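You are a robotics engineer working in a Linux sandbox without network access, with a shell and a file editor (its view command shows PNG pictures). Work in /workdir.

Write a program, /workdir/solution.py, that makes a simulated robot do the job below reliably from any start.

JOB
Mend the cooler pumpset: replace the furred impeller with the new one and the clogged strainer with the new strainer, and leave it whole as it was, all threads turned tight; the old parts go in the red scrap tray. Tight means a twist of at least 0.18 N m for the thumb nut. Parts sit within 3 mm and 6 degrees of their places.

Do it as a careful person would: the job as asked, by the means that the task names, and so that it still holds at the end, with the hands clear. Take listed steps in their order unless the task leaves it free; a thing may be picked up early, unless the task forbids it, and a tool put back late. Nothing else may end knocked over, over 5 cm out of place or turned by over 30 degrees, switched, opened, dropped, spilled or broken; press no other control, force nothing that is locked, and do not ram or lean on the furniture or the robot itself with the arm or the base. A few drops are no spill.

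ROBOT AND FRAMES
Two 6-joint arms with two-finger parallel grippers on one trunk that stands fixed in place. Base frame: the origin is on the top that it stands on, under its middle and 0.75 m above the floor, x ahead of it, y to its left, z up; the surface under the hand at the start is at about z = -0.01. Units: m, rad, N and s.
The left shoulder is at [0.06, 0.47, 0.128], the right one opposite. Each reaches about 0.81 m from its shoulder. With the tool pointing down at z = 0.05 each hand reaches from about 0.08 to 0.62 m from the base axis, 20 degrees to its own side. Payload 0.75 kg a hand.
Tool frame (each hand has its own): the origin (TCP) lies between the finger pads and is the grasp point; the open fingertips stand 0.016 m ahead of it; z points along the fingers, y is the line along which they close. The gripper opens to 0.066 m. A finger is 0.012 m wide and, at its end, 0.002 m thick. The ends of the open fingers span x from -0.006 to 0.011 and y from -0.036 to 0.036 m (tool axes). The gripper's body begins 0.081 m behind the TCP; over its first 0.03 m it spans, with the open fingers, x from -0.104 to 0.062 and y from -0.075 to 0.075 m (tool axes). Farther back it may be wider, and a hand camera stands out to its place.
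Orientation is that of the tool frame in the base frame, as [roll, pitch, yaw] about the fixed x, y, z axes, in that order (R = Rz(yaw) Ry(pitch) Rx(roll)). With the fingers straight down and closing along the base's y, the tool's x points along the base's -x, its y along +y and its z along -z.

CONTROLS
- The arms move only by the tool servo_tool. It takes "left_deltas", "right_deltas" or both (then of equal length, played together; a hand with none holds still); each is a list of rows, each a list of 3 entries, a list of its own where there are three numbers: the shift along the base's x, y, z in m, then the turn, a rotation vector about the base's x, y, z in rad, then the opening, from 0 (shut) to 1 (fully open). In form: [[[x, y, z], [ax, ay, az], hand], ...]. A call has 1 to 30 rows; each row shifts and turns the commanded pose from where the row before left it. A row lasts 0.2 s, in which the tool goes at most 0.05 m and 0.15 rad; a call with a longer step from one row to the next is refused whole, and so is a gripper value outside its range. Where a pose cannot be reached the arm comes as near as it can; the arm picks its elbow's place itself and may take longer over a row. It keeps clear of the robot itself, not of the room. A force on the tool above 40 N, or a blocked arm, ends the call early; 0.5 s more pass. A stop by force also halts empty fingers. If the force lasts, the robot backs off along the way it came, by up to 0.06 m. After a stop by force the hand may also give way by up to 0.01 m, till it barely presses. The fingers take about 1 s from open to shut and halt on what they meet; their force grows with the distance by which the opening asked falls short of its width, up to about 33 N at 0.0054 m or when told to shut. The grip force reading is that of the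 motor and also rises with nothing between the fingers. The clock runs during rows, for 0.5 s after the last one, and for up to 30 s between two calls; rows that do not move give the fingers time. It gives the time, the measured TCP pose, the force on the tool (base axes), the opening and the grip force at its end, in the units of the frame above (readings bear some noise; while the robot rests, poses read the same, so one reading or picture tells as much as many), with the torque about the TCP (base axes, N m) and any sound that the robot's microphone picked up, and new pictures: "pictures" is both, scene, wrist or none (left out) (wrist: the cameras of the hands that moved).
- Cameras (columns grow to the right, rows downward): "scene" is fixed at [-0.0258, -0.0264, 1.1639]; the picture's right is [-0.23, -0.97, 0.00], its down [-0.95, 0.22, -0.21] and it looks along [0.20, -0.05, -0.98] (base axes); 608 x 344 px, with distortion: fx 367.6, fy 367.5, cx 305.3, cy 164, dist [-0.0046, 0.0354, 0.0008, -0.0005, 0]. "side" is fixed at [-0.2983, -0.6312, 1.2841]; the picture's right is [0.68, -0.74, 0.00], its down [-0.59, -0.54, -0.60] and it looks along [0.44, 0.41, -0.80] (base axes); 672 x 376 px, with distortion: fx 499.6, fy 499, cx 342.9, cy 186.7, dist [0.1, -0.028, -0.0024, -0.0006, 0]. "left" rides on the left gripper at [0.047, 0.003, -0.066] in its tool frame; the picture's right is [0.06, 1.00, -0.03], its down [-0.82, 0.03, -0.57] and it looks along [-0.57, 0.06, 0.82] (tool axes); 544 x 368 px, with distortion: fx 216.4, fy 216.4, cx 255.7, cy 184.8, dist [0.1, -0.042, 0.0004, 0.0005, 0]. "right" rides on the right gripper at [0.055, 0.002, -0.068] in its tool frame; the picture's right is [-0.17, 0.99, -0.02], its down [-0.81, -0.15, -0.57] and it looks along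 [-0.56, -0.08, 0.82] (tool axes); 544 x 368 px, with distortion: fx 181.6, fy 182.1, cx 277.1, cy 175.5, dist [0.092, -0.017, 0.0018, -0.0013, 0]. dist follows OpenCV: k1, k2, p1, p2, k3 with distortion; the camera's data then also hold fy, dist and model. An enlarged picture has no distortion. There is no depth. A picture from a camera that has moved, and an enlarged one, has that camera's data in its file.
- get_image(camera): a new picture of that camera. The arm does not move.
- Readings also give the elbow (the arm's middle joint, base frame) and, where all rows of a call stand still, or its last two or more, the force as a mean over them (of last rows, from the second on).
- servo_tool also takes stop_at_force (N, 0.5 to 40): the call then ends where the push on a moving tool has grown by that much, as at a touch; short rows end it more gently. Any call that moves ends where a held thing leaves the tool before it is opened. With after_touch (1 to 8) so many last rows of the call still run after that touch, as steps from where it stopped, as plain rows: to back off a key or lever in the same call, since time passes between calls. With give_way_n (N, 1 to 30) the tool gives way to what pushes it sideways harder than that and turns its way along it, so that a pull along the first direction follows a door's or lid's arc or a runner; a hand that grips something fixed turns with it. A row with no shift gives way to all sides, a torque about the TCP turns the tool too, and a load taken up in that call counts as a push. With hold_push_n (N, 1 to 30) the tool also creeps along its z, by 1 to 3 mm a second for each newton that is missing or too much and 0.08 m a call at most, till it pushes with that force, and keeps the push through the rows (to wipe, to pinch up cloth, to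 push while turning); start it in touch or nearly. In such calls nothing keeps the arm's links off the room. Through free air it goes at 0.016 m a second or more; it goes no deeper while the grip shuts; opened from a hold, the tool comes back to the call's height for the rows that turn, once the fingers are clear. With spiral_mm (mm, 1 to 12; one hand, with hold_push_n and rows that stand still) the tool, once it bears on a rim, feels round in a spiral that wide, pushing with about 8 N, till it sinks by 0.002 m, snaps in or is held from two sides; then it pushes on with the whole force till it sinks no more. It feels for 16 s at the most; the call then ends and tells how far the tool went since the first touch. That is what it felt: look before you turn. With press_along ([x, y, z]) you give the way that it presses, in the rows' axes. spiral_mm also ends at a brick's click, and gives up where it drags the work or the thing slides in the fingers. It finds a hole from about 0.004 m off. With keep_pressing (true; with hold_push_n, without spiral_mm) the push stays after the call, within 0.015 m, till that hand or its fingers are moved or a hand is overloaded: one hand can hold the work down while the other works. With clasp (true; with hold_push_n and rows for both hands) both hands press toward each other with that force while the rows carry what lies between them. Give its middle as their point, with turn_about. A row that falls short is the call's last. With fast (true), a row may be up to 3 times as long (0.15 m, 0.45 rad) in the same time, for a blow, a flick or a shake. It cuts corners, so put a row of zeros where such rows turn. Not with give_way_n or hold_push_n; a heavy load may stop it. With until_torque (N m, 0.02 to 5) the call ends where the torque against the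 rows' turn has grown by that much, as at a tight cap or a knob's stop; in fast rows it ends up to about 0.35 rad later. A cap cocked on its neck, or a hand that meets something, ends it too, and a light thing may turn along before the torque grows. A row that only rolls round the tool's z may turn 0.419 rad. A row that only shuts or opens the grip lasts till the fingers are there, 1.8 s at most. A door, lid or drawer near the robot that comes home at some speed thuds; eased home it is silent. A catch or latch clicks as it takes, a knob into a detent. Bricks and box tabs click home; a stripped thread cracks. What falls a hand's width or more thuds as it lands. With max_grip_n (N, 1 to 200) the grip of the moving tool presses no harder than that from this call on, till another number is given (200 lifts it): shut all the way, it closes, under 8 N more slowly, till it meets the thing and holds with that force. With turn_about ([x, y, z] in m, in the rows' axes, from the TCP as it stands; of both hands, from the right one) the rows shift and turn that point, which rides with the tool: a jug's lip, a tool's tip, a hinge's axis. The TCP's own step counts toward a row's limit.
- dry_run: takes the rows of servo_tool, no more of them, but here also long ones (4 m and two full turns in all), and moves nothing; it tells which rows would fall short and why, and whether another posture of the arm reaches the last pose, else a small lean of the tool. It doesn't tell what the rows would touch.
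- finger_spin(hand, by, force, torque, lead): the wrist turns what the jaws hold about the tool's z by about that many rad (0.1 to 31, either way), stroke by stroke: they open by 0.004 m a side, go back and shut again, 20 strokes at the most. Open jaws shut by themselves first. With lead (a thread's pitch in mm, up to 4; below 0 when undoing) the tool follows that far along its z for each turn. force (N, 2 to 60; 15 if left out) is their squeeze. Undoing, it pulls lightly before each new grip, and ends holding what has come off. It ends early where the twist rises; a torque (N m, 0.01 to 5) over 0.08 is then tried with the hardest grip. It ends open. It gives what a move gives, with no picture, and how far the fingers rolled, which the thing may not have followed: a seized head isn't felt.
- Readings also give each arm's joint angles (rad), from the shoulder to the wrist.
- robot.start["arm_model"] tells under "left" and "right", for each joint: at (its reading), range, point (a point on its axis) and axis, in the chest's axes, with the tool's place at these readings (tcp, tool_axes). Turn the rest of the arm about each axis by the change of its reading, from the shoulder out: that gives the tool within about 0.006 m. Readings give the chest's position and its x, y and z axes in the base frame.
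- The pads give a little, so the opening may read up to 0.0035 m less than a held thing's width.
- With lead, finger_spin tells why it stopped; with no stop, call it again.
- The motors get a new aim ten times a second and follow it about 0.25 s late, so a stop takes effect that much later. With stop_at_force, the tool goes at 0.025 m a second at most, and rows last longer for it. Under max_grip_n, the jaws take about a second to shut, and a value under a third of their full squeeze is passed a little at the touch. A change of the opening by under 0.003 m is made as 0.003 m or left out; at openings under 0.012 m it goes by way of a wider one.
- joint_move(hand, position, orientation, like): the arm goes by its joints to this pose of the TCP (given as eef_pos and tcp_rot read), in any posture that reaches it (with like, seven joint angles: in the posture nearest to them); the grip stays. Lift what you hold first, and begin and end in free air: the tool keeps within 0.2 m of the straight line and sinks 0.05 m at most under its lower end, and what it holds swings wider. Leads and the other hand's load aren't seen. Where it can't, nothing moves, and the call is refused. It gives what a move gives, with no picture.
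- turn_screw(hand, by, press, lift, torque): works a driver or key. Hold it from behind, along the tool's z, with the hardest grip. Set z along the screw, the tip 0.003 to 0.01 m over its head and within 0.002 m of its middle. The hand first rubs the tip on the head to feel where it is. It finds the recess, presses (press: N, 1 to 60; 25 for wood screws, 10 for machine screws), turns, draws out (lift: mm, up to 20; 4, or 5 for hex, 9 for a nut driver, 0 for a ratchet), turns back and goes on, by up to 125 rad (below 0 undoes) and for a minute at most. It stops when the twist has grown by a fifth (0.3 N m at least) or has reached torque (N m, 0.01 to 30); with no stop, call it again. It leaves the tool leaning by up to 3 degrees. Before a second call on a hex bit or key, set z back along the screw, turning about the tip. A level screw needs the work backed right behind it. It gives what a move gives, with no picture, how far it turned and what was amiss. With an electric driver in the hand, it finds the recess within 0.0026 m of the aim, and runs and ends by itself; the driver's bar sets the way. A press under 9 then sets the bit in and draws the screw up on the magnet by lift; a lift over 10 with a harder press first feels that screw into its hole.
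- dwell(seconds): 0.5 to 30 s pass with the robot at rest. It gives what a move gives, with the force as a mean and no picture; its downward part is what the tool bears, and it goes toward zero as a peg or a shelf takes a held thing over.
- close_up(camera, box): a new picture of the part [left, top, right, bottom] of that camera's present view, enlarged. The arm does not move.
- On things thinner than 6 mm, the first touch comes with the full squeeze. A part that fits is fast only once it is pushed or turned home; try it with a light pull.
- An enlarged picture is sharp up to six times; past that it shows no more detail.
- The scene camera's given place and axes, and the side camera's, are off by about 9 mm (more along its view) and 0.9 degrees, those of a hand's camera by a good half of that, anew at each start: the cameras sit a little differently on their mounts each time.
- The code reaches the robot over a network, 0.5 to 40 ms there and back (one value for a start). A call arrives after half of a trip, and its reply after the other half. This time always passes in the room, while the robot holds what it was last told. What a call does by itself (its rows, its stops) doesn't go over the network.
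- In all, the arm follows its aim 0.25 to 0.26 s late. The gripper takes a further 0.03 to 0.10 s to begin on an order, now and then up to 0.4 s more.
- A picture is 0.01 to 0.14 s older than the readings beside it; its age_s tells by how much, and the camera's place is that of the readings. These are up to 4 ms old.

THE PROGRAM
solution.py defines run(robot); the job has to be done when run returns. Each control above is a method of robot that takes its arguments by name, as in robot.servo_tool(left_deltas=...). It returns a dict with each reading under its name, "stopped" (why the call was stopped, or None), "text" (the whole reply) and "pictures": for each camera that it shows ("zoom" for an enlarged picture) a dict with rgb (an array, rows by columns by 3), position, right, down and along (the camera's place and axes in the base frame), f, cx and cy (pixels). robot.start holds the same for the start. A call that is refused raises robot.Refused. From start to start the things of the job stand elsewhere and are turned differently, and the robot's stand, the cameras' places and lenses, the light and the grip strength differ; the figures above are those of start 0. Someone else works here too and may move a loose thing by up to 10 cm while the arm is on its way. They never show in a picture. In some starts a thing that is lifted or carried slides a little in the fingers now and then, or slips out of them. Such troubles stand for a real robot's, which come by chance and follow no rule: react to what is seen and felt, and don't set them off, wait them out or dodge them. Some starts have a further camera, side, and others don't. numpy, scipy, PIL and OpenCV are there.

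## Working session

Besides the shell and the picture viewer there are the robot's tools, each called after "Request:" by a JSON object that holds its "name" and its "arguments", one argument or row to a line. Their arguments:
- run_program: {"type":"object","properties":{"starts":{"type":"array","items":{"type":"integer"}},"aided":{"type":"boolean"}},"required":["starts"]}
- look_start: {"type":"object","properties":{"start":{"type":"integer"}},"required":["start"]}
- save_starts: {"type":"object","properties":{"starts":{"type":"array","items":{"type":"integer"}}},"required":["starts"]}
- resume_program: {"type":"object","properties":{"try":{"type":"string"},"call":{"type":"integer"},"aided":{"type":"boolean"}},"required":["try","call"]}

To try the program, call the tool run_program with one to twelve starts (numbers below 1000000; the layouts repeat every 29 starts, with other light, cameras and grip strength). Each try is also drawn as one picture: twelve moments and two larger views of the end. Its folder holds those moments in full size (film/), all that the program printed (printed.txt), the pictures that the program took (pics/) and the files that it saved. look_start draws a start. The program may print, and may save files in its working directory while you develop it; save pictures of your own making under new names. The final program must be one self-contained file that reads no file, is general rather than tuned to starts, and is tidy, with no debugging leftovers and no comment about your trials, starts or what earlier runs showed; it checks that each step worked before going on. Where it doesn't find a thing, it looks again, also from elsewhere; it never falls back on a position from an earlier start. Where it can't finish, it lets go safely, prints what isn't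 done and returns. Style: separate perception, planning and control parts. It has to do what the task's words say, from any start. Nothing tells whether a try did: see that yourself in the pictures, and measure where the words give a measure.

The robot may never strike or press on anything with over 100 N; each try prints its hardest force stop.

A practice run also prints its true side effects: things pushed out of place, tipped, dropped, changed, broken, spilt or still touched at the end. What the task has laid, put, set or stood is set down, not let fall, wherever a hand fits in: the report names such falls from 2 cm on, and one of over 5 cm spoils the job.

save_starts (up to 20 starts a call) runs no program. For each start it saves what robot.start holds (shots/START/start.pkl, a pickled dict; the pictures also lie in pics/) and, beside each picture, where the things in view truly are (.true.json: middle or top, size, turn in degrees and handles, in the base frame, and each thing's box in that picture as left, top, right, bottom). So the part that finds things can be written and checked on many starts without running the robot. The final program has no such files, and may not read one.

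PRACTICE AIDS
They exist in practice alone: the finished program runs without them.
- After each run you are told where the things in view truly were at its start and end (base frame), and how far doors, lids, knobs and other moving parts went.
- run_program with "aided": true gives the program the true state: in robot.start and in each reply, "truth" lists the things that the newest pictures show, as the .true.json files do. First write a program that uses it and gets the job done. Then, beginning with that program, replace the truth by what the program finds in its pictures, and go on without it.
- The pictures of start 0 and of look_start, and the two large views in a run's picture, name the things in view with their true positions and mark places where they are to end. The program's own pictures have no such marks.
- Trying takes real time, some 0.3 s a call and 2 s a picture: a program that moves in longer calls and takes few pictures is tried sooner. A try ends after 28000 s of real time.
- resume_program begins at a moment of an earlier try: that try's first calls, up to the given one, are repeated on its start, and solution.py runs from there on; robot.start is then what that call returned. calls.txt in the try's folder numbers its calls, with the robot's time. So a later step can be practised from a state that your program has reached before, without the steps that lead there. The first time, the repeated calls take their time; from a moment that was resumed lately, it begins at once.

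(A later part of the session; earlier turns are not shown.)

```bash
cd /workdir; cut -c1-220 runs/004*/printed.txt
```

```text
t 2.0 cmd [338. -91. 227.] err [-2.8 -7.  -0.9] [-0.32  0.23  0.09] F [-8.6, -12.5, -6.6] [-0.27, 0.09, 0.03] [0.934, 0.38, 0.0, 1.051, 0.0, 1.716, 0.932] 0.0659 None
t: 2.0
left_eef_pos: [0.3005, 0.4704, 0.3336]
left_tcp_rot: [-3.14, -0.007, -3.141]
left_force: [-2.0, 0.6, -2.5]
left_moment: [-0.01, -0.24, -0.05]
left_gripper_width: 0.0659
left_grasp_force: 0.1
left_joint angles: [-0.002, -0.328, 0.0, 1.552, 0.002, 1.925, -0.003]
left_elbow: [0.02, 0.47, 0.4311]
right_eef_pos: [0.3352, -0.098, 0.2261]
right_tcp_rot: [-3.136, -0.004, -3.14]
right_force: [-8.6, -12.5, -6.6]
right_moment: [-0.27, 0.09, 0.03]
right_gripper_width: 0.0659
right_grasp_force: 0.2
right_joint angles: [0.934, 0.38, 0.0, 1.051, 0.0, 1.716, 0.932]
right_elbow: [0.1589, -0.3359, 0.384]
right joints allow a turn about the tool's z of: [2.094, -3.84]
chest position: [-0.0001, -0.0, 0.128]
chest axes: [[1.0, 0.0, 0.0], [0.0, 1.0, 0.0], [0.0, 0.0, 1.0]]
t 2.7 cmd [338. -91. 227.] err [-2.6 -6.6 -1.5] [-0.32  0.23  0.09] F [-9.9, -14.4, -6.6] [-0.29, 0.11, 0.07] [0.934, 0.384, 0.0, 1.049, 0.0, 1.716, 0.932] 0.0659 None
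t 4.2 cmd [338. -91. 227.] err [-2.6 -6.6 -1.5] [-0.32  0.23  0.09] F [-10.4, -15.2, -6.8] [-0.29, 0.15, 0.01] [0.934, 0.384, 0.0, 1.049, 0.0, 1.716, 0.932] 0.0659 None
t 5.0 cmd [339. -91. 227.] err [-2.3 -4.9 -1.5] [-0.21  0.11  0.09] F [-10.4, -14.8, -7.9] [-0.03, -0.04, 0.02] [0.934, 0.389, 0.0, 1.04, 0.0, 1.716, 0.932] 0.0659 None
t 5.8 cmd [340. -91. 227.] err [-2.  -3.6 -1.6] [0.02 0.   0.09] F [-11.2, -14.2, -9.0] [0.13, -0.2, -0.02] [0.934, 0.394, 0.0, 1.031, 0.0, 1.716, 0.932] 0.0659 None
t 6.5 cmd [341. -91. 227.] err [-2.6 -2.8 -1.2] [0.02 0.   0.09] F [-12.6, -15.4, -9.4] [0.22, -0.25, -0.05] [0.934, 0.398, 0.0, 1.026, 0.0, 1.717, 0.932] 0.0659 None
t 7.2 cmd [342. -91. 227.] err [-2.5 -1.9 -1.1] [0.02 0.   0.02] F [-12.2, -14.9, -9.4] [0.19, -0.22, -0.02] [0.934, 0.405, 0.0, 1.014, 0.0, 1.723, 0.932] 0.0659 None
t 8.0 cmd [343. -91. 227.] err [-3.1 -2.2 -0.4] [0.02 0.   0.02] F [-12.2, -14.6, -9.4] [0.19, -0.23, -0.03] [0.932, 0.407, 0.0, 1.011, 0.0, 1.726, 0.932] 0.0659 None
t 8.7 cmd [344. -91. 227.] err [-2.4 -1.8 -0.6] [0.02 0.   0.02] F [-11.6, -15.6, -9.6] [0.17, -0.28, -0.08] [0.93, 0.41, 0.0, 1.004, 0.0, 1.728, 0.93] 0.0659 None
t 9.4 cmd [343. -91. 227.] err [-1.4 -1.8 -0.6] [0.02 0.   0.02] F [-7.2, -8.1, -5.0] [0.03, -0.13, -0.06] [0.93, 0.41, 0.0, 1.004, 0.0, 1.728, 0.93] 0.0659 None
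t 10.2 cmd [342. -91. 227.] err [-0.4 -1.8 -0.6] [0.02 0.   0.02] F [-1.2, -1.2, 1.3] [-0.14, -0.05, -0.06] [0.93, 0.41, 0.0, 1.004, 0.0, 1.728, 0.93] 0.0659 None
t 10.9 cmd [341. -91. 227.] err [ 0.6 -1.8 -0.6] [0.02 0.   0.02] F [-0.1, 0.0, 2.6] [-0.1, 0.01, -0.02] [0.93, 0.41, 0.0, 1.004, 0.0, 1.728, 0.93] 0.0659 None
t 11.7 cmd [340. -91. 227.] err [ 1.1 -1.7 -1.2] [-0.09  0.11  0.02] F [5.1, 6.3, 7.0] [-0.23, 0.11, 0.02] [0.93, 0.41, 0.0, 1.007, 0.0, 1.728, 0.929] 0.0659 None
t 12.4 cmd [339. -91. 227.] err [ 1.7 -1.7 -2.2] [-0.21  0.06  0.09] F [5.3, 7.0, 6.4] [-0.28, 0.13, 0.07] [0.932, 0.41, 0.0, 1.009, 0.0, 1.726, 0.93] 0.0659 None
t 13.1 cmd [338. -91. 227.] err [ 1.4 -1.6 -4.4] [-0.44  0.17  0.09] F [6.6, 8.0, 7.3] [-0.27, 0.13, 0.04] [0.934, 0.41, 0.0, 1.016, 0.0, 1.723, 0.932] 0.0659 None
t 13.8 cmd [337. -91. 227.] err [ 1.5 -1.  -5.7] [-0.49  0.29  0.09] F [8.2, 8.8, 6.9] [-0.27, 0.12, 0.04] [0.935, 0.41, 0.0, 1.021, 0.0, 1.721, 0.934] 0.0659 None
t 14.6 cmd [336. -91. 227.] err [ 1.5 -0.7 -6.7] [-0.49  0.4   0.09] F [6.5, 7.2, 5.1] [-0.13, 0.01, 0.07] [0.937, 0.41, 0.0, 1.025, 0.0, 1.719, 0.935] 0.0659 None
t 15.3 cmd [335. -91. 227.] err [ 1.9 -0.9 -8.4] [-0.72  0.46  0.09] F [10.0, 11.3, 7.0] [-0.27, 0.14, 0.02] [0.939, 0.41, 0.0, 1.03, 0.0, 1.717, 0.935] 0.0659 None
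t 16.1 cmd [334. -91. 227.] err [ 1.8 -0.3 -8.9] [-0.78  0.52  0.09] F [5.3, 6.6, 2.6] [-0.07, -0.02, 0.02] [0.941, 0.41, 0.0, 1.031, 0.0, 1.716, 0.939] 0.0659 None
t 16.8 cmd [333. -91. 227.] err [  1.7  -0.2 -10.6] [-1.01  0.69  0.1 ] F [11.3, 13.5, 6.7] [-0.26, 0.13, 0.0] [0.942, 0.41, 0.0, 1.038, 0.0, 1.716, 0.941] 0.0659 None
t 17.5 cmd [332. -91. 227.] err [  1.4  -0.2 -11.8] [-1.12  0.8   0.1 ] F [11.6, 15.2, 6.6] [-0.24, 0.11, 0.02] [0.946, 0.41, 0.0, 1.042, 0.0, 1.714, 0.942] 0.0659 None

t 18.3 cmd [332. -90. 227.] err [  1.5  -1.  -12.2] [-1.12  0.8   0.1 ] F [11.8, 15.4, 6.7] [-0.26, 0.15, 0.02] [0.946, 0.41, 0.0, 1.044, 0.0, 1.712, 0.942] 0.0659 None
t 19.0 cmd [332. -89. 227.] err [  0.8  -1.2 -12.3] [-1.12  0.8   0.1 ] F [0.4, -1.6, -3.7] [0.07, -0.11, 0.03] [0.948, 0.41, 0.0, 1.044, 0.0, 1.712, 0.944] 0.0659 None
t 19.7 cmd [332. -88. 227.] err [  0.1  -1.  -10.8] [-0.89  0.69  0.15] F [-5.4, -7.8, -8.3] [0.22, -0.2, 0.0] [0.949, 0.41, 0.0, 1.038, 0.0, 1.714, 0.948] 0.0659 None
t 20.5 cmd [332. -87. 227.] err [  0.2  -1.9 -10.5] [-0.89  0.57  0.15] F [-4.1, -6.6, -6.6] [0.11, -0.18, -0.01] [0.949, 0.41, 0.0, 1.037, 0.0, 1.714, 0.948] 0.0659 None
t 21.2 cmd [332. -86. 227.] err [-0.4 -2.1 -9. ] [-0.78  0.52  0.09] F [-6.3, -8.4, -7.1] [0.21, -0.24, 0.03] [0.951, 0.41, 0.0, 1.031, 0.0, 1.716, 0.949] 0.0659 None
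t 21.9 cmd [332. -85. 227.] err [ 0.1 -2.7 -6.1] [-0.49  0.29  0.09] F [-8.1, -10.9, -7.8] [0.19, -0.22, 0.06] [0.951, 0.41, 0.0, 1.023, 0.0, 1.719, 0.949] 0.0659 None
t 22.7 cmd [332. -86. 227.] err [ 0.1 -1.7 -6.1] [-0.49  0.29  0.09] F [-3.0, -5.4, -3.1] [0.08, -0.15, 0.04] [0.951, 0.41, 0.0, 1.023, 0.0, 1.719, 0.949] 0.0659 None
t 23.4 cmd [332. -87. 227.] err [ 0.1 -0.7 -6.1] [-0.49  0.29  0.09] F [1.9, 1.1, 0.4] [-0.02, -0.05, 0.02] [0.953, 0.41, 0.0, 1.023, 0.0, 1.719, 0.949] 0.0659 None
t 24.1 cmd [332. -88. 227.] err [-0.1  0.  -7.1] [-0.61  0.4   0.09] F [7.8, 10.4, 7.2] [-0.28, 0.1, -0.01] [0.953, 0.41, 0.0, 1.026, 0.0, 1.719, 0.949] 0.0659 None
t 24.9 cmd [332. -89. 227.] err [-0.5  0.4 -9.4] [-0.89  0.57  0.1 ] F [9.2, 14.4, 7.6] [-0.24, 0.13, -0.04] [0.953, 0.41, 0.0, 1.035, 0.0, 1.716, 0.949] 0.0659 None
t 25.6 cmd [332. -90. 227.] err [-0.6  1.3 -9.5] [-0.89  0.57  0.1 ] F [9.5, 13.7, 6.3] [-0.27, 0.15, 0.0] [0.953, 0.41, 0.0, 1.035, 0.0, 1.716, 0.949] 0.0659 None
t 26.4 cmd [332. -91. 227.] err [ -0.5   1.8 -10.5] [-1.01  0.69  0.1 ] F [9.2, 14.8, 7.0] [-0.24, 0.11, -0.04] [0.951, 0.41, 0.0, 1.037, 0.0, 1.716, 0.949] 0.0659 None
t 27.1 cmd [332. -92. 227.] err [ -0.3   2.3 -12.4] [-1.12  0.8   0.04] F [11.1, 15.7, 7.6] [-0.28, 0.12, -0.05] [0.951, 0.41, 0.0, 1.044, 0.0, 1.712, 0.949] 0.0659 None
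t 27.8 cmd [332. -93. 227.] err [  0.3   2.4 -14.2] [-1.29  0.92  0.04] F [11.2, 18.3, 6.9] [-0.27, 0.12, -0.02] [0.948, 0.41, 0.0, 1.051, 0.0, 1.709, 0.948] 0.0659 None
t 28.6 cmd [332. -94. 227.] err [  0.    2.1 -14.9] [-1.41  0.97  0.05] F [13.2, 18.7, 6.4] [-0.28, 0.14, -0.02] [0.948, 0.407, 0.0, 1.059, 0.0, 1.707, 0.946] 0.0659 None
t 29.3 cmd [332. -95. 227.] err [ -0.1   2.1 -15. ] [-1.41  0.97  0.05] F [12.3, 17.8, 6.1] [-0.27, 0.13, -0.06] [0.946, 0.403, 0.0, 1.063, 0.0, 1.705, 0.944] 0.0659 None
t 30.0 cmd [332. -96. 227.] err [ -0.2   2.5 -15.2] [-1.41  0.97  0.05] F [10.6, 17.6, 6.8] [-0.26, 0.1, -0.01] [0.946, 0.4, 0.0, 1.07, 0.0, 1.702, 0.944] 0.0659 None
t 30.8 cmd [332. -97. 227.] err [  0.1   1.9 -14.6] [-1.41  0.97  0.05] F [11.4, 18.3, 6.6] [-0.27, 0.11, -0.04] [0.942, 0.394, 0.0, 1.075, 0.0, 1.7, 0.942] 0.0659 None

t 31.5 cmd [332. -97. 228.] err [  0.6   1.5 -15.7] [-1.41  0.97  0.05] F [9.5, 13.3, 4.1] [-0.09, -0.03, -0.05] [0.942, 0.394, 0.0, 1.075, 0.0, 1.7, 0.941] 0.0659 None
t 32.2 cmd [332. -97. 229.] err [  0.2   1.2 -16.7] [-1.41  0.97  0.05] F [1.9, 2.7, -5.0] [0.17, -0.21, -0.04] [0.942, 0.394, 0.0, 1.075, 0.0, 1.702, 0.941] 0.0659 None
t 33.0 cmd [332. -97. 230.] err [ -0.2   0.7 -17.6] [-1.58  1.09  0.05] F [0.1, 2.0, -6.5] [0.13, -0.2, 0.0] [0.942, 0.394, 0.0, 1.075, 0.0, 1.705, 0.941] 0.0659 None
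t 33.7 cmd [332. -97. 231.] err [ -0.3   0.5 -17.8] [-1.7   1.2   0.05] F [-1.3, 0.6, -7.3] [0.18, -0.19, -0.09] [0.942, 0.394, 0.0, 1.072, 0.0, 1.71, 0.941] 0.0659 None
t 34.4 cmd [332. -97. 232.] err [ -0.3   0.5 -18.6] [-1.7   1.2   0.05] F [0.3, -0.5, -7.8] [0.18, -0.21, -0.05] [0.942, 0.394, 0.0, 1.072, 0.0, 1.71, 0.941] 0.0659 None
t 35.2 cmd [332. -97. 233.] err [ -0.6   0.3 -17.5] [-1.58  1.2   0.05] F [-0.9, -1.7, -8.2] [0.22, -0.22, 0.0] [0.942, 0.394, 0.0, 1.065, 0.0, 1.716, 0.941] 0.0659 None
t 35.9 cmd [332. -97. 232.] err [ -0.6   0.3 -16.5] [-1.58  1.2   0.05] F [-0.7, -0.9, -7.7] [0.18, -0.22, -0.04] [0.942, 0.394, 0.0, 1.065, 0.0, 1.716, 0.941] 0.0659 None
t 36.6 cmd [332. -97. 231.] err [ -0.6   0.3 -15.5] [-1.58  1.2   0.05] F [2.7, 4.1, -2.6] [-0.05, -0.03, 0.0] [0.942, 0.394, 0.0, 1.065, 0.0, 1.716, 0.941] 0.0659 None
t 37.4 cmd [332. -97. 230.] err [ -0.5   0.4 -14.5] [-1.58  1.09  0.05] F [7.4, 10.0, 1.8] [-0.26, 0.09, -0.06] [0.942, 0.394, 0.0, 1.065, 0.0, 1.716, 0.941] 0.0659 None
t 38.1 cmd [332. -97. 229.] err [ -0.1   0.9 -13.6] [-1.41  1.03 -0.02] F [9.2, 13.4, 4.7] [-0.28, 0.12, -0.02] [0.942, 0.394, 0.0, 1.065, 0.0, 1.712, 0.941] 0.0659 None
t 38.9 cmd [332. -97. 228.] err [  0.3   1.3 -15.1] [-1.41  1.03 -0.02] F [12.1, 18.0, 7.0] [-0.3, 0.12, -0.05] [0.942, 0.394, 0.0, 1.073, 0.0, 1.703, 0.941] 0.0659 None
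t 39.6 cmd [332. -97. 227.] err [  0.3   1.3 -14.6] [-1.41  1.03 -0.02] F [12.7, 16.8, 5.7] [-0.28, 0.09, 0.0] [0.942, 0.394, 0.0, 1.075, 0.0, 1.702, 0.941] 0.0659 None
t 40.3 cmd [332. -97. 226.] err [  0.3   1.3 -14.2] [-1.41  1.03 -0.02] F [12.1, 17.1, 6.2] [-0.29, 0.11, -0.02] [0.942, 0.394, 0.0, 1.079, 0.0, 1.698, 0.941] 0.0659 None
t 41.1 cmd [332. -97. 225.] err [  0.1   1.5 -14.2] [-1.41  1.03 -0.02] F [11.7, 17.3, 6.7] [-0.29, 0.11, -0.01] [0.942, 0.394, 0.0, 1.082, 0.0, 1.696, 0.941] 0.0659 None
t 41.8 cmd [332. -97. 224.] err [  0.7   1.8 -13.9] [-1.29  0.92 -0.02] F [12.3, 15.7, 6.8] [-0.31, 0.13, -0.02] [0.942, 0.394, 0.0, 1.084, 0.0, 1.693, 0.941] 0.0659 None
t 42.5 cmd [332. -97. 223.] err [  0.6   1.7 -13.3] [-1.29  0.92 -0.02] F [11.6, 16.7, 6.4] [-0.27, 0.13, -0.01] [0.942, 0.394, 0.0, 1.086, 0.0, 1.689, 0.941] 0.0659 None
t 43.3 cmd [332. -97. 222.] err [  0.5   1.6 -14.9] [-1.41  1.03 -0.02] F [12.2, 18.1, 6.9] [-0.29, 0.11, -0.03] [0.942, 0.394, 0.0, 1.094, 0.0, 1.682, 0.941] 0.0659 None
t 44.0 cmd [332. -97. 221.] err [  0.4   1.4 -14.4] [-1.41  1.03 -0.02] F [12.6, 17.6, 6.4] [-0.33, 0.08, 0.02] [0.942, 0.393, 0.0, 1.098, 0.0, 1.681, 0.941] 0.0659 None

t 44.8 cmd [338. -91. 197.] err [-2.1 -0.2 -1.5] [-0.21  0.11  0.03] F [4.1, 6.1, 6.2] [-0.24, 0.12, -0.02] [0.941, 0.393, 0.0, 1.134, 0.0, 1.618, 0.939] 0.0659 None
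t 48.0 cmd [338. -91. 217.] err [-1.2 -2.4 -1.3] [-1.35 -0.42  0.26] F [-8.5, -13.9, -6.9] [0.18, -0.01, 0.07] [0.944, 0.403, 0.0, 1.054, -0.019, 1.7, 2.436] 0.0659 None
t 50.0 cmd [338. -91. 217.] err [-1.5 -0.9 -3.4] [-0.91 -0.25 -0.09] F [-9.4, -11.7, -6.0] [0.26, -0.14, -0.03] [0.944, 0.403, 0.0, 1.059, -0.012, 1.689, 1.695] 0.0659 None
t 53.2 cmd [338. -91. 217.] err [-1.2 -1.  -5.2] [-0.11  0.84 -0.2 ] F [-7.8, -9.6, -7.2] [0.14, -0.15, -0.02] [0.934, 0.403, 0.0, 1.066, 0.01, 1.684, 0.188] 0.0659 None
t 55.2 cmd [338. -91. 217.] err [-2.1 -1.6 -4.7] [-0.26  1.2  -0.26] F [-7.1, -7.9, -5.3] [0.14, -0.15, -0.05] [0.934, 0.403, 0.0, 1.065, 0.016, 1.691, -0.562] 0.0659 None
t 58.4 cmd [338. -91. 287.] err [-1.1 -2.2 -0.7] [0.21 0.   0.32] F [-12.2, -18.6, -14.2] [0.22, -0.15, 0.0] [0.935, 0.482, 0.0, 0.677, 0.003, 1.979, 0.932] 0.0659 None
t 61.2 cmd [ 457. -371.  260.] err [ 0.2 -0.8 -8.3] [ 0.32  1.32 -0.04] F [12.8, 4.0, 7.7] [-0.13, 0.26, -0.05] [0.237, 0.194, 0.0, 1.243, 0.01, 1.726, 0.239] 0.0659 None
t 63.0 cmd [ 457. -371.   90.] err [-2.8 -1.8  6.3] [ 0.72 -0.4  -0.03] F [2.2, 1.0, 5.4] [-0.04, 0.21, -0.04] [0.237, 0.227, 0.0, 1.723, 0.01, 1.183, 0.232] 0.0659 None
t 65.0 cmd [ 251. -337.   88.] err [ 0.  -3.5 -1. ] [0.21 0.29 0.02] F [9.6, 4.5, -1.0] [0.12, -0.04, 0.01] [0.59, -0.297, 0.0, 2.374, 0.007, 1.068, 0.586] 0.0659 None
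t 66.6 cmd [ 251. -337.   88.] err [-0.9 -3.6 -0.9] [0.21 0.29 0.02] F [9.1, 5.4, -1.9] [0.03, -0.13, 0.05] [0.592, -0.3, 0.0, 2.377, 0.007, 1.068, 0.588] 0.04 None
t 68.0 cmd [ 251. -337.   88.] err [-1.3 -3.8 -1.2] [0.21 0.4  0.02] F [9.7, 4.9, 0.0] [-0.14, 0.08, 0.06] [0.592, -0.3, 0.0, 2.379, 0.007, 1.068, 0.588] 0.02 None
t 69.8 cmd [ 251. -337.   88.] err [-1.3 -3.8 -1.2] [0.21 0.4  0.02] F [8.9, 5.9, -2.0] [0.07, -0.23, 0.05] [0.592, -0.3, 0.0, 2.379, 0.007, 1.068, 0.588] 0.0 None
```

```bash
cd /workdir; ls runs/004*/pics | tr '\n' ' '; python3 - <<'E'
import pickle,glob
from PIL import Image, ImageDraw
L=pickle.load(open(glob.glob('runs/004*/log.pkl')[0],'rb'))
D={t:p for t,o,p in L}
tags=['a','az','cz','y1.5','y1.5z','dz','s1','s1z','i1z','g0.6','g0.3','g0']
W=Image.new('RGB',(3*544,4*368))
for k,t in enumerate(tags):
    i=Image.fromarray(D[t]['rgb']);ImageDraw.Draw(i).text((2,2),t,fill=(255,255,0));W.paste(i,((k%3)*544,(k//3)*368))
W.save('pics/m.png')
for t in ['a','az']: print({k:v for k,v in D[t].items() if k!='rgb'},D[t]['rgb'].shape)
E
```

```text
000_left.json 000_left.png 000_right.json 000_right.png 000_scene.json 000_scene.png 000_side.json 000_side.png 004_right.json 004_right.png 005_zoom.json 005_zoom.png 068_right.json 068_right.png 069_zoom.json 069_zoom.png 071_right.json 071_right.png 072_zoom.json 072_zoom.png 075_right.json 075_right.png 076_zoom.json 076_zoom.png 078_right.json 078_right.png 079_zoom.json 079_zoom.png 082_right.json 082_right.png 083_zoom.json 083_zoom.png 085_right.json 085_right.png 086_zoom.json 086_zoom.png 089_right.json 089_right.png 090_zoom.json 090_zoom.png 092_right.json 092_right.png 093_zoom.json 093_zoom.png 095_right.json 095_right.png 096_zoom.json 096_zoom.png 099_right.json 099_right.png 100_zoom.json 100_zoom.png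 102_right.json 102_right.png 103_zoom.json 103_zoom.png 105_right.json 105_right.png 106_zoom.json 106_zoom.png 108_right.json 108_right.png 109_zoom.json 109_zoom.png {'position': array([ 0.2853, -0.0885,  0.2892]), 'right': array([0.0039, 0.9999, 0.0129]), 'down': array([ 0.8093, -0.0108,  0.5873]), 'along': array([ 0.5873,  0.0082, -0.8093]), 'f': 179.4, 'cx': 288.3, 'cy': 174.6, 'fy': 179.7, 'dist': array([ 0.1   , -0.0202,  0.0022, -0.0005,  0.    ]), 'model': 'radial', 'age_s': 0.106} (368, 544, 3)
{'position': array([ 0.2853, -0.0885,  0.2892]), 'right': array([0.0039, 0.9999, 0.0129]), 'down': array([ 0.8093, -0.0108,  0.5873]), 'along': array([ 0.5873,  0.0082, -0.8093]), 'f': 408.2, 'cx': 305.0, 'cy': 238.9, 'age_s': 0.112} (371, 544, 3)
```

View /workdir/pics/m.png

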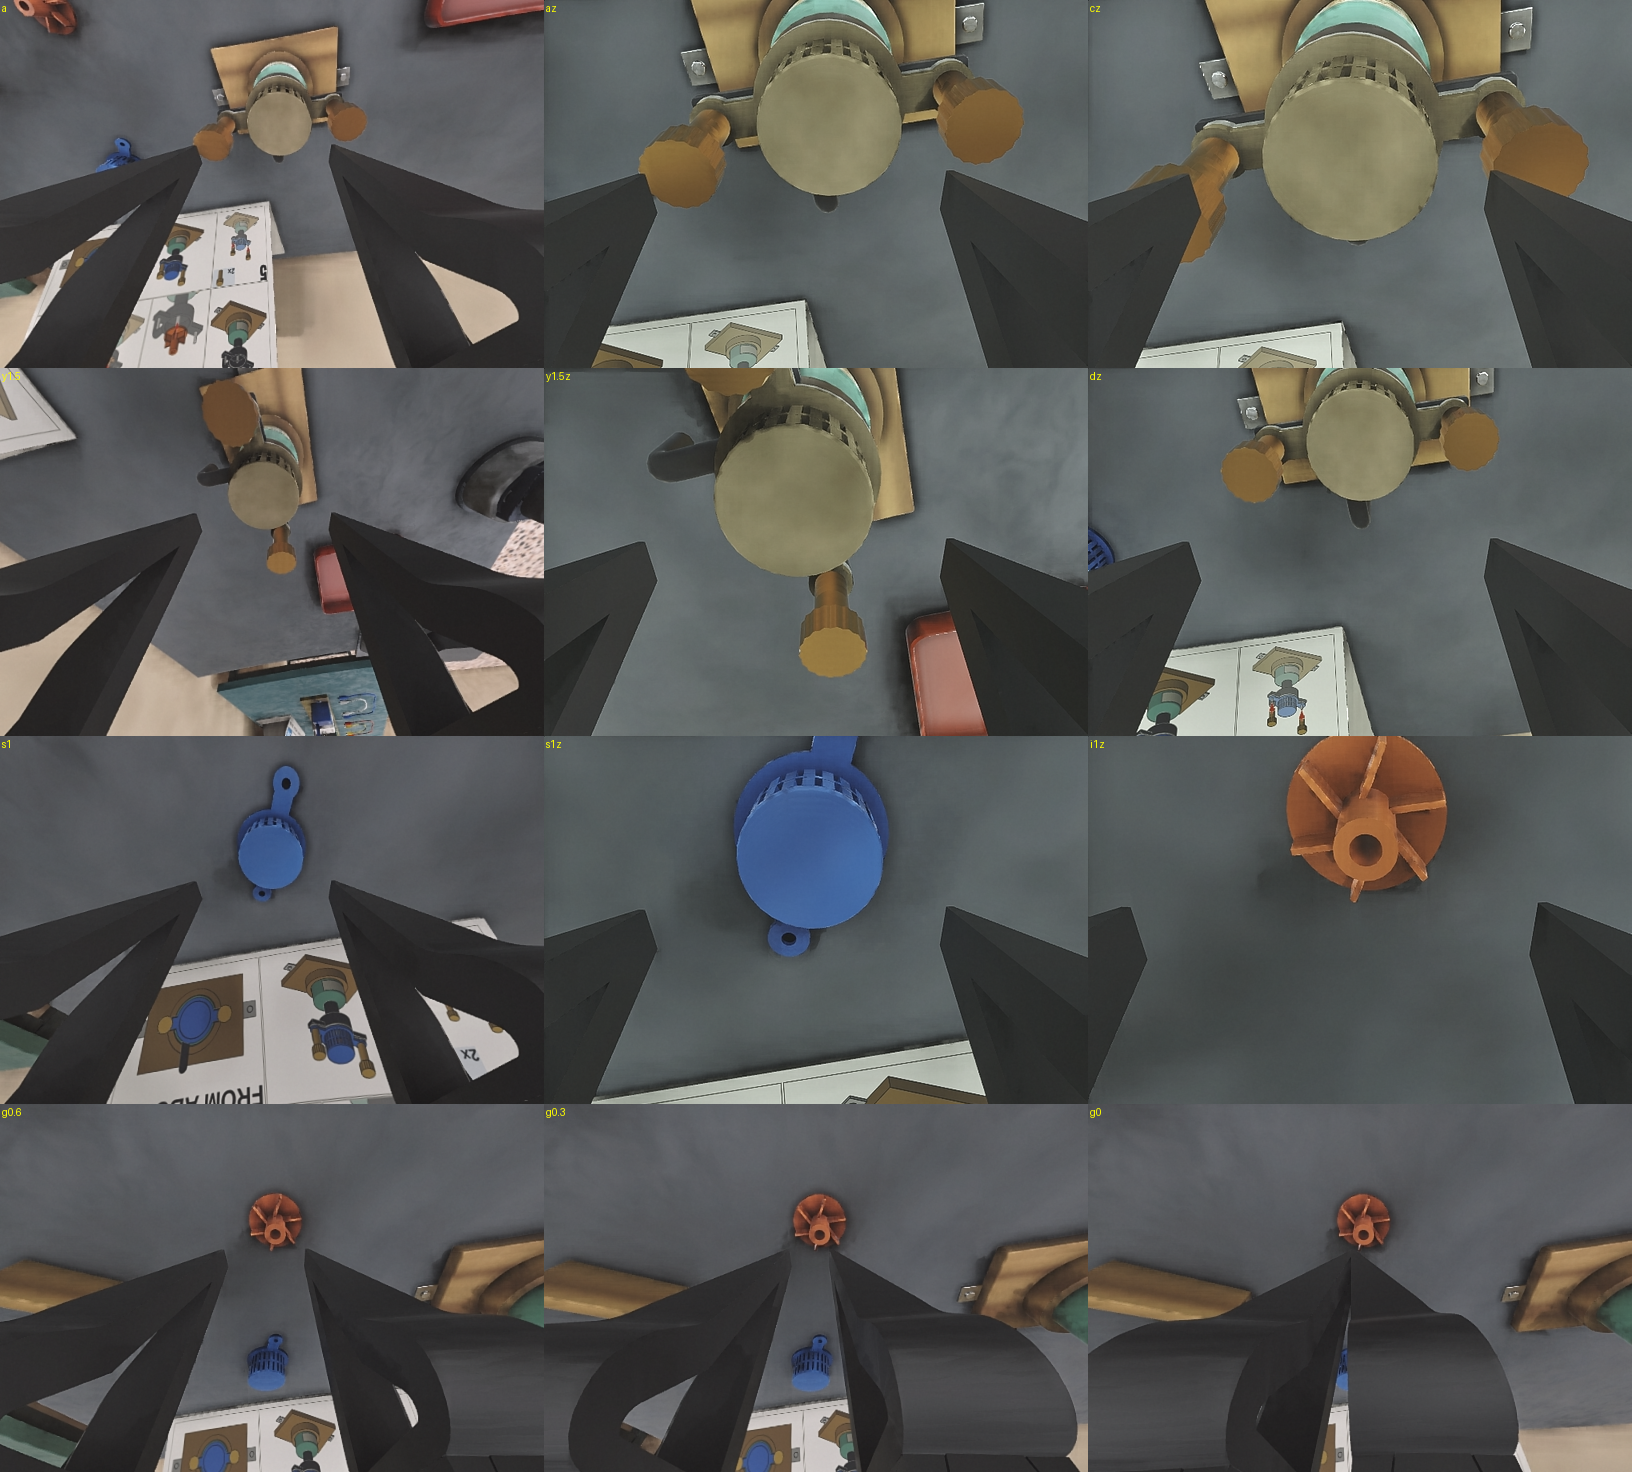

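```bash
mkdir -p /workdir/dev; cd /workdir; cat > dev/kin.py <<'E'
import numpy as np, pickle, time
from scipy.spatial.transform import Rotation as Rot
np.set_printoptions(precision=2,suppress=True,linewidth=200)
DOWN=np.diag([-1.,1,-1])
def rot(v): return Rot.from_rotvec(v).as_matrix()
def rotvec(R): return Rot.from_matrix(R).as_rotvec()
class Kin:
    J=[0,1,3,4,5,6]
    def __init__(s,start,side):
        m=start['arm_model'][side];c=np.array(start['chest position'])
        s.at=np.array(m['at'])[s.J];s.pt=np.array(m['point'])[s.J]+c;s.ax=np.array(m['axis'])[s.J]
        s.ax/=np.linalg.norm(s.ax,axis=1)[:,None]
        s.tcp=np.array(m['tcp'])+c;s.R=Rot.from_matrix(np.array(m['tool_axes']).T).as_matrix()
    def fk(s,q,jac=False):
        R=np.eye(3);t=np.zeros(3);A=[];P=[]
        for a,p,d in zip(s.ax,s.pt,q-s.at):
            A.append(R@a);P.append(R@p+t)
            r=rot(a*d);t=t+R@(p-r@p);R=R@r
        p=R@s.tcp+t
        if jac: return p,R@s.R,np.vstack([np.cross(A,p-np.array(P)).T,np.array(A).T])
        return p,R@s.R
    def ik(s,p,R,q):
        q=np.array(q,float)
        for _ in range(30):
            p0,R0,J=s.fk(q,True);e=np.r_[p-p0,rotvec(R@R0.T)]
            if np.abs(e).max()<1e-7:break
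            d=np.linalg.solve(J,e);q+=d*min(1,.4/np.abs(d).max())
        return q
class Arm:
    def __init__(s,robot,side):
        s.r=robot;s.side=side;s.k=Kin(robot.start,side);s.read(robot.start);s.cp=s.p.copy();s.cR=s.R.copy();s.g=1.;s.log=[]
    def read(s,o):
        s.o=o;s.p=np.array(o[s.side+'_eef_pos']);s.R=Rot.from_euler('xyz',o[s.side+'_tcp_rot']).as_matrix()
        s.qr=np.array(o[s.side+'_joint angles'])[Kin.J];s.q=s.k.ik(s.p,s.R,s.qr)
        s.tau=s.k.fk(s.q,True)[2].T@np.r_[o[s.side+'_force'],o[s.side+'_moment']]
    def go(s,p,R=None,g=None,still=0,tag='',**k):
        R=s.cR if R is None else R
        if g is not None:s.g=g
        d=np.array(p)-s.cp;w=Rot.from_matrix(R@s.cR.T).as_rotvec()
        n=int(max(1,np.ceil(np.linalg.norm(d)/.03),np.ceil(np.linalg.norm(w)/.12)))
        o=s.r.servo_tool(**{s.side+'_deltas':[[list(d/n),list(w/n),s.g]]*n+[[[0,0,0],[0,0,0],s.g]]*still},**k)
        s.cp=np.array(p,float);s.cR=R;s.read(o);s.cq=s.k.ik(s.cp,s.cR,s.q)
        s.log.append(dict(tag=tag,cq=s.cq,q=s.q,qr=s.qr,tau=s.tau,t=o['t'],stopped=o['stopped'],p=s.p,cp=s.cp))
        return o
E
cat dev/kin.py > solution.py; cat >> solution.py <<'E'
def run(robot):
    a=Arm(robot,'right')
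    a.go([.3,-.1,.27],DOWN)
    q0=a.cq.copy()
    for j in range(6):
        st=.005 if j==1 else .003
        q=q0.copy()
        for d in [1]*8+[-1]*16+[1]*8:
            q[j]+=d*st;a.go(*a.k.fk(q),tag=f'j{j}')
    rng=np.random.default_rng(0)
    for i in range(80):
        a.go(*a.k.fk(q0+rng.normal(size=6)*.02),tag='r')
        if i%10==0:a.go(a.cp,a.cR,still=10,tag='w')
    pickle.dump(a.log,open('log.pkl','wb'))
E
python3 -c "import matplotlib; print(matplotlib.__version__)"
```

```text
Traceback (most recent call last):
  File "<string>", line 1, in <module>
    import matplotlib; print(matplotlib.__version__)
    ^^^^^^^^^^^^^^^^^
ModuleNotFoundError: No module named 'matplotlib'
```

Request:
{"name": "run_program", "arguments": {
  "starts": [1,4],
  "aided": true
}}

```text
start 1: the program ran to its end; ended at 230 s after 281 calls; force stops 0; side effects: none; picture: runs/005_start1/film.png
truly, at the start (base frame, m): new impeller middle [0.251, -0.337, 0.008], turned 153.0 degrees; pump cover middle [0.338, -0.091, 0.126], turned -85.0 degrees; new strainer middle [0.457, -0.371, 0.01], turned 160.0 degrees; thumb nut middle [0.333, -0.043, 0.147], turned -85.0 degrees; thumb nut middle [0.342, -0.139, 0.149], turned -44.0 degrees; clogged strainer middle [0.338, -0.091, 0.137], turned -85.0 degrees; red scrap tray top [0.197, 0.176, -0.002], turned -86.0 degrees; peg block middle [0.303, -0.511, 0.015], turned -117.0 degrees
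truly, at the end (base frame, m): new impeller middle [0.251, -0.337, 0.008], turned 153.0 degrees; pump cover middle [0.338, -0.091, 0.126], turned -85.0 degrees; new strainer middle [0.457, -0.371, 0.01], turned 160.0 degrees; thumb nut middle [0.333, -0.043, 0.147], turned -85.0 degrees; thumb nut middle [0.342, -0.139, 0.149], turned -44.0 degrees; clogged strainer middle [0.338, -0.091, 0.137], turned -85.0 degrees; red scrap tray top [0.197, 0.176, -0.002], turned -86.0 degrees; red scrap tray middle [0.197, 0.176, 0.009], turned -86.0 degrees

start 4: the program ran to its end; ended at 226 s after 281 calls; force stops 0; side effects: none; picture: runs/005_start4/film.png
truly, at the start (base frame, m): new impeller middle [0.177, -0.091, 0.012], turned -132.0 degrees; pump cover middle [0.289, -0.069, 0.144], turned -86.0 degrees; new strainer middle [0.1, -0.269, 0.014], turned -107.0 degrees; thumb nut middle [0.285, -0.015, 0.17], turned 90.0 degrees; thumb nut middle [0.293, -0.123, 0.168], turned -86.0 degrees; clogged strainer middle [0.289, -0.069, 0.157], turned -86.0 degrees; red scrap tray top [0.37, 0.226, 0.0], turned -118.0 degrees; peg block middle [0.324, -0.446, 0.019], turned -117.0 degrees; cooler pumpset leaflet middle [0.583, -0.198, 0.119], turned -70.0 degrees; red scrap tray middle [0.37, 0.226, 0.011], turned -118.0 degrees
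truly, at the end (base frame, m): new impeller middle [0.177, -0.091, 0.012], turned -132.0 degrees; pump cover middle [0.289, -0.069, 0.144], turned -86.0 degrees; new strainer middle [0.1, -0.269, 0.014], turned -107.0 degrees; thumb nut middle [0.285, -0.015, 0.17], turned 90.0 degrees; thumb nut middle [0.293, -0.123, 0.168], turned -86.0 degrees; clogged strainer middle [0.289, -0.069, 0.157], turned -86.0 degrees; red scrap tray top [0.37, 0.226, 0.0], turned -118.0 degrees; cooler pumpset leaflet middle [0.583, -0.198, 0.119], turned -70.0 degrees; red scrap tray middle [0.37, 0.226, 0.011], turned -118.0 degrees; peg block middle [0.324, -0.446, 0.019], turned -117.0 degrees
```

```bash
cd /workdir; cat > dev/plot.py <<'E'
import numpy as np, cv2
COL=[(200,0,0),(0,0,220),(0,150,0),(200,0,200),(0,150,150),(100,100,100)]
def panel(series,title='',w=300,h=220,lines=True):
    im=np.full((h,w,3),255,np.uint8)
    X=np.concatenate([np.ravel(s[0]) for s in series]);Y=np.concatenate([np.ravel(s[1]) for s in series])
    x0,x1,y0,y1=np.nanmin(X),np.nanmax(X)+1e-9,np.nanmin(Y),np.nanmax(Y)+1e-9
    f=lambda x,y:(int(10+(x-x0)/(x1-x0)*(w-20)),int(h-22-(y-y0)/(y1-y0)*(h-40)))
    if y0<0<y1:cv2.line(im,f(x0,0),f(x1,0),(200,200,200))
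    if x0<0<x1:cv2.line(im,f(0,y0),f(0,y1),(200,200,200))
    for k,(x,y) in enumerate(series):
        P=[f(a,b) for a,b in zip(x,y) if np.isfinite(a+b)]
        for i,p in enumerate(P):
            cv2.circle(im,p,2,COL[k%6],-1)
            if i and lines:cv2.line(im,P[i-1],p,COL[k%6])
    cv2.putText(im,title,(5,12),0,.4,(0,0,0));cv2.putText(im,f'x {x0:.3g}..{x1:.3g} y {y0:.3g}..{y1:.3g}',(5,h-5),0,.4,(0,0,0))
    cv2.rectangle(im,(0,0),(w-1,h-1),(0,0,0))
    return im
def grid(ims,n,out):
    h=max(i.shape[0] for i in ims);w=max(i.shape[1] for i in ims)
    W=np.zeros((-(-len(ims)//n)*h,n*w,3),np.uint8)
    for k,i in enumerate(ims):W[(k//n)*h:(k//n)*h+i.shape[0],(k%n)*w:(k%n)*w+i.shape[1]]=i
    cv2.imwrite(out,W[...,::-1])
E
cd dev; python3 - <<'E'
import pickle,numpy as np
from plot import *
np.set_printoptions(precision=2,suppress=True,linewidth=200)
ims=[]
for s in (1,4):
    L=pickle.load(open(f'../runs/005_start{s}/log.pkl','rb'))
    A=lambda k:np.array([l[k] for l in L])
    tag=A('tag');cq=A('cq');q=A('q');tau=A('tau')
    print('ik-vs-read',((q-A('qr'))*1e3).mean(0),((q-A('qr'))*1e3).std(0),set(map(str,A('stopped'))))
    for j in range(6):
        m=tag==f'j{j}';ims.append(panel([((cq[m,j]-cq[0,j])*1e3,(q[m,j]-cq[0,j])*1e3)],f's{s} j{j} q vs cmd'))
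    i=np.where(tag=='r')[0]
    for j in range(6):ims.append(panel([((cq[i,j]-q[i-1,j])*1e3,(cq[i,j]-q[i,j])*1e3)],f'j{j} err after vs before',lines=False))
    for j in range(6):ims.append(panel([((cq[:,j]-q[:,j])*1e3,tau[:,j])],f'j{j} tau vs err',lines=False))
    i=np.where(tag=='w')[0];print(((q[i]-q[i-1])*1e3).std(0))
grid(ims,6,'../pics/m.png')
E
```

```text
ik-vs-read [-0.32  0.7  -0.39  0.03  0.11 -0.06] [0.62 1.05 1.27 0.74 1.12 0.86] {'None'}
[1.24 2.12 2.74 2.37 1.71 1.34]
ik-vs-read [ 0.05  0.19  0.5  -0.15 -0.74 -0.14] [0.83 0.86 1.45 0.9  1.16 1.03] {'None'}
[1.37 1.08 2.3  2.12 1.37 1.24]
```

View /workdir/pics/m.png

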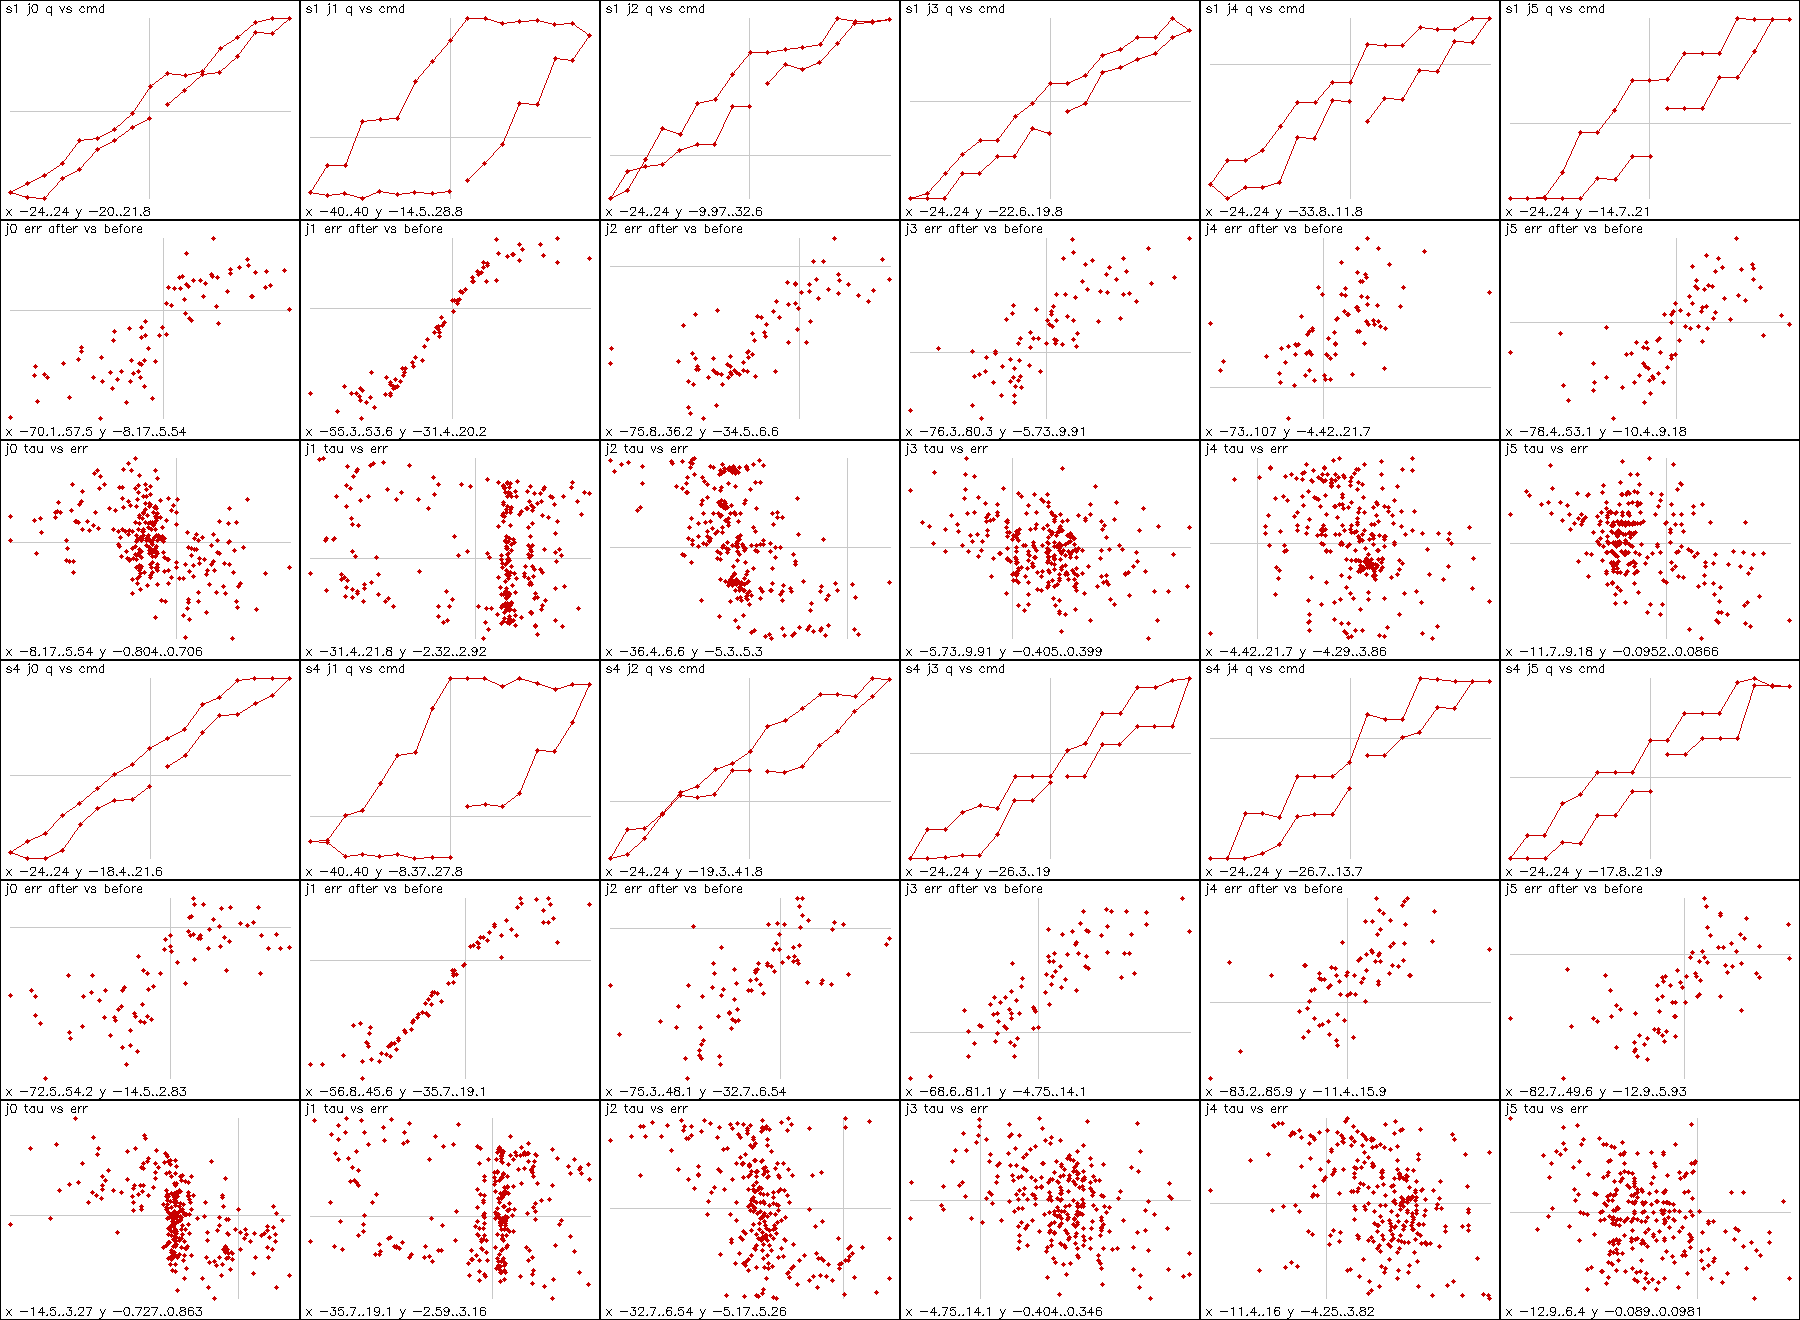

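```bash
cd /workdir; cat >> dev/kin.py <<'E'
import cv2
def pix(c,P):
    R=np.array([c['right'],c['down'],c['along']]);X=(np.atleast_2d(P)-c['position'])@R.T
    K=np.array([[c['f'],0,c['cx']],[0,c['fy'],c['cy']],[0,0,1]])
    return cv2.projectPoints(X,np.zeros(3),np.zeros(3),K,np.array(c['dist'],float))[0][:,0],X[:,2]
def livecam(robot,a):
    c=dict(robot.start['pictures'][a.side]);s=robot.start
    R0=Rot.from_euler('xyz',s[a.side+'_tcp_rot']).as_matrix();M=a.R@R0.T
    c['position']=M@(c['position']-s[a.side+'_eef_pos'])+a.p
    for k in('right','down','along'):c[k]=M@c[k]
    return c
def zoom(robot,name,c,p,r):
    (uv,),(z,)=pix(c,p);h=r*c['f']/z;H,W=c['rgb'].shape[:2]
    return robot.close_up(camera=name,box=[float(max(0,uv[0]-h)),float(max(0,uv[1]-h)),float(min(W,uv[0]+h)),float(min(H,uv[1]+h))])['pictures']['zoom']
E
cat dev/kin.py > solution.py; cat >> solution.py <<'E'
def run(robot):
    T={t['name']:t for t in robot.start['truth'] if 'centre' in t}
    c=np.array(T['clogged strainer']['centre'])
    a=Arm(robot,'right');b=Arm(robot,'left');log=[]
    for h,y in((a,-.47),(b,.47)):
        h.go([.3,y,.27],DOWN)
        for g in (.3,1):
            h.go(h.cp,g=g,still=4)
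            log.append((f'f_{h.side}_{g}',h.o,robot.close_up(camera=h.side,box=[110,80,434,340])['pictures']['zoom']))
        log.append((f'f_{h.side}_full',h.o,robot.get_image(camera=h.side)['pictures'][h.side]))
        log.append((f'f_{h.side}_tip',h.o,zoom(robot,h.side,livecam(robot,h),h.p+h.R@[0,.033,.012],.02)))
    for cam in('scene','side'):
        log.append((f'all_{cam}',a.o,robot.get_image(camera=cam)['pictures'][cam]))
        for n,p,r in[('pump',c-[0,0,.06],.13),('str',T['new strainer']['centre'],.1),('imp',T['new impeller']['centre'],.08)]:
            log.append((f'{n}_{cam}',a.o,zoom(robot,cam,robot.start['pictures'][cam],p,r)))
    def snap(tag,p,r): log.append((tag,a.o,zoom(robot,'right',livecam(robot,a),p,r)))
    a.go([.3,-.4,.3])
    for yaw in (-1.5,0,1.5,3):
        a.go(c+[0,0,.1],rot([0,0,yaw])@DOWN,still=3);snap(f'pump_y{yaw}',c-[0,0,.02],.1)
    a.go(c+[0,0,.1],rot([0,0,1.5])@DOWN)
    for yaw in(.6,1.2):
        Z=rot([0,0,yaw]);a.go(c+Z@[-.1,0,.1],Z@DOWN)
        a.go(c+Z@[-.1,0,.06],Z@rot([0,-.6,0])@DOWN,still=3);snap(f'pump_o{yaw}',c-[0,0,.03],.11);snap(f'pump_oz{yaw}',c,.065)
    for n,k,r in(('str','new strainer',.07),('imp','new impeller',.04)):
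        s=np.array(T[k]['centre']);a.go([*a.cp[:2],.28],Z@DOWN);a.go([*s[:2],.28])
        if np.linalg.norm(s[:2]-c[:2])>.19:
            a.go(s+[0,0,.07],still=3);snap(n+'_a',s,r)
            a.go(s+Z@[-.06,0,.07],still=3);snap(n+'_b',s,r)
    pickle.dump((robot.start,log),open('log.pkl','wb'))
E
```

```text
(no output)
```

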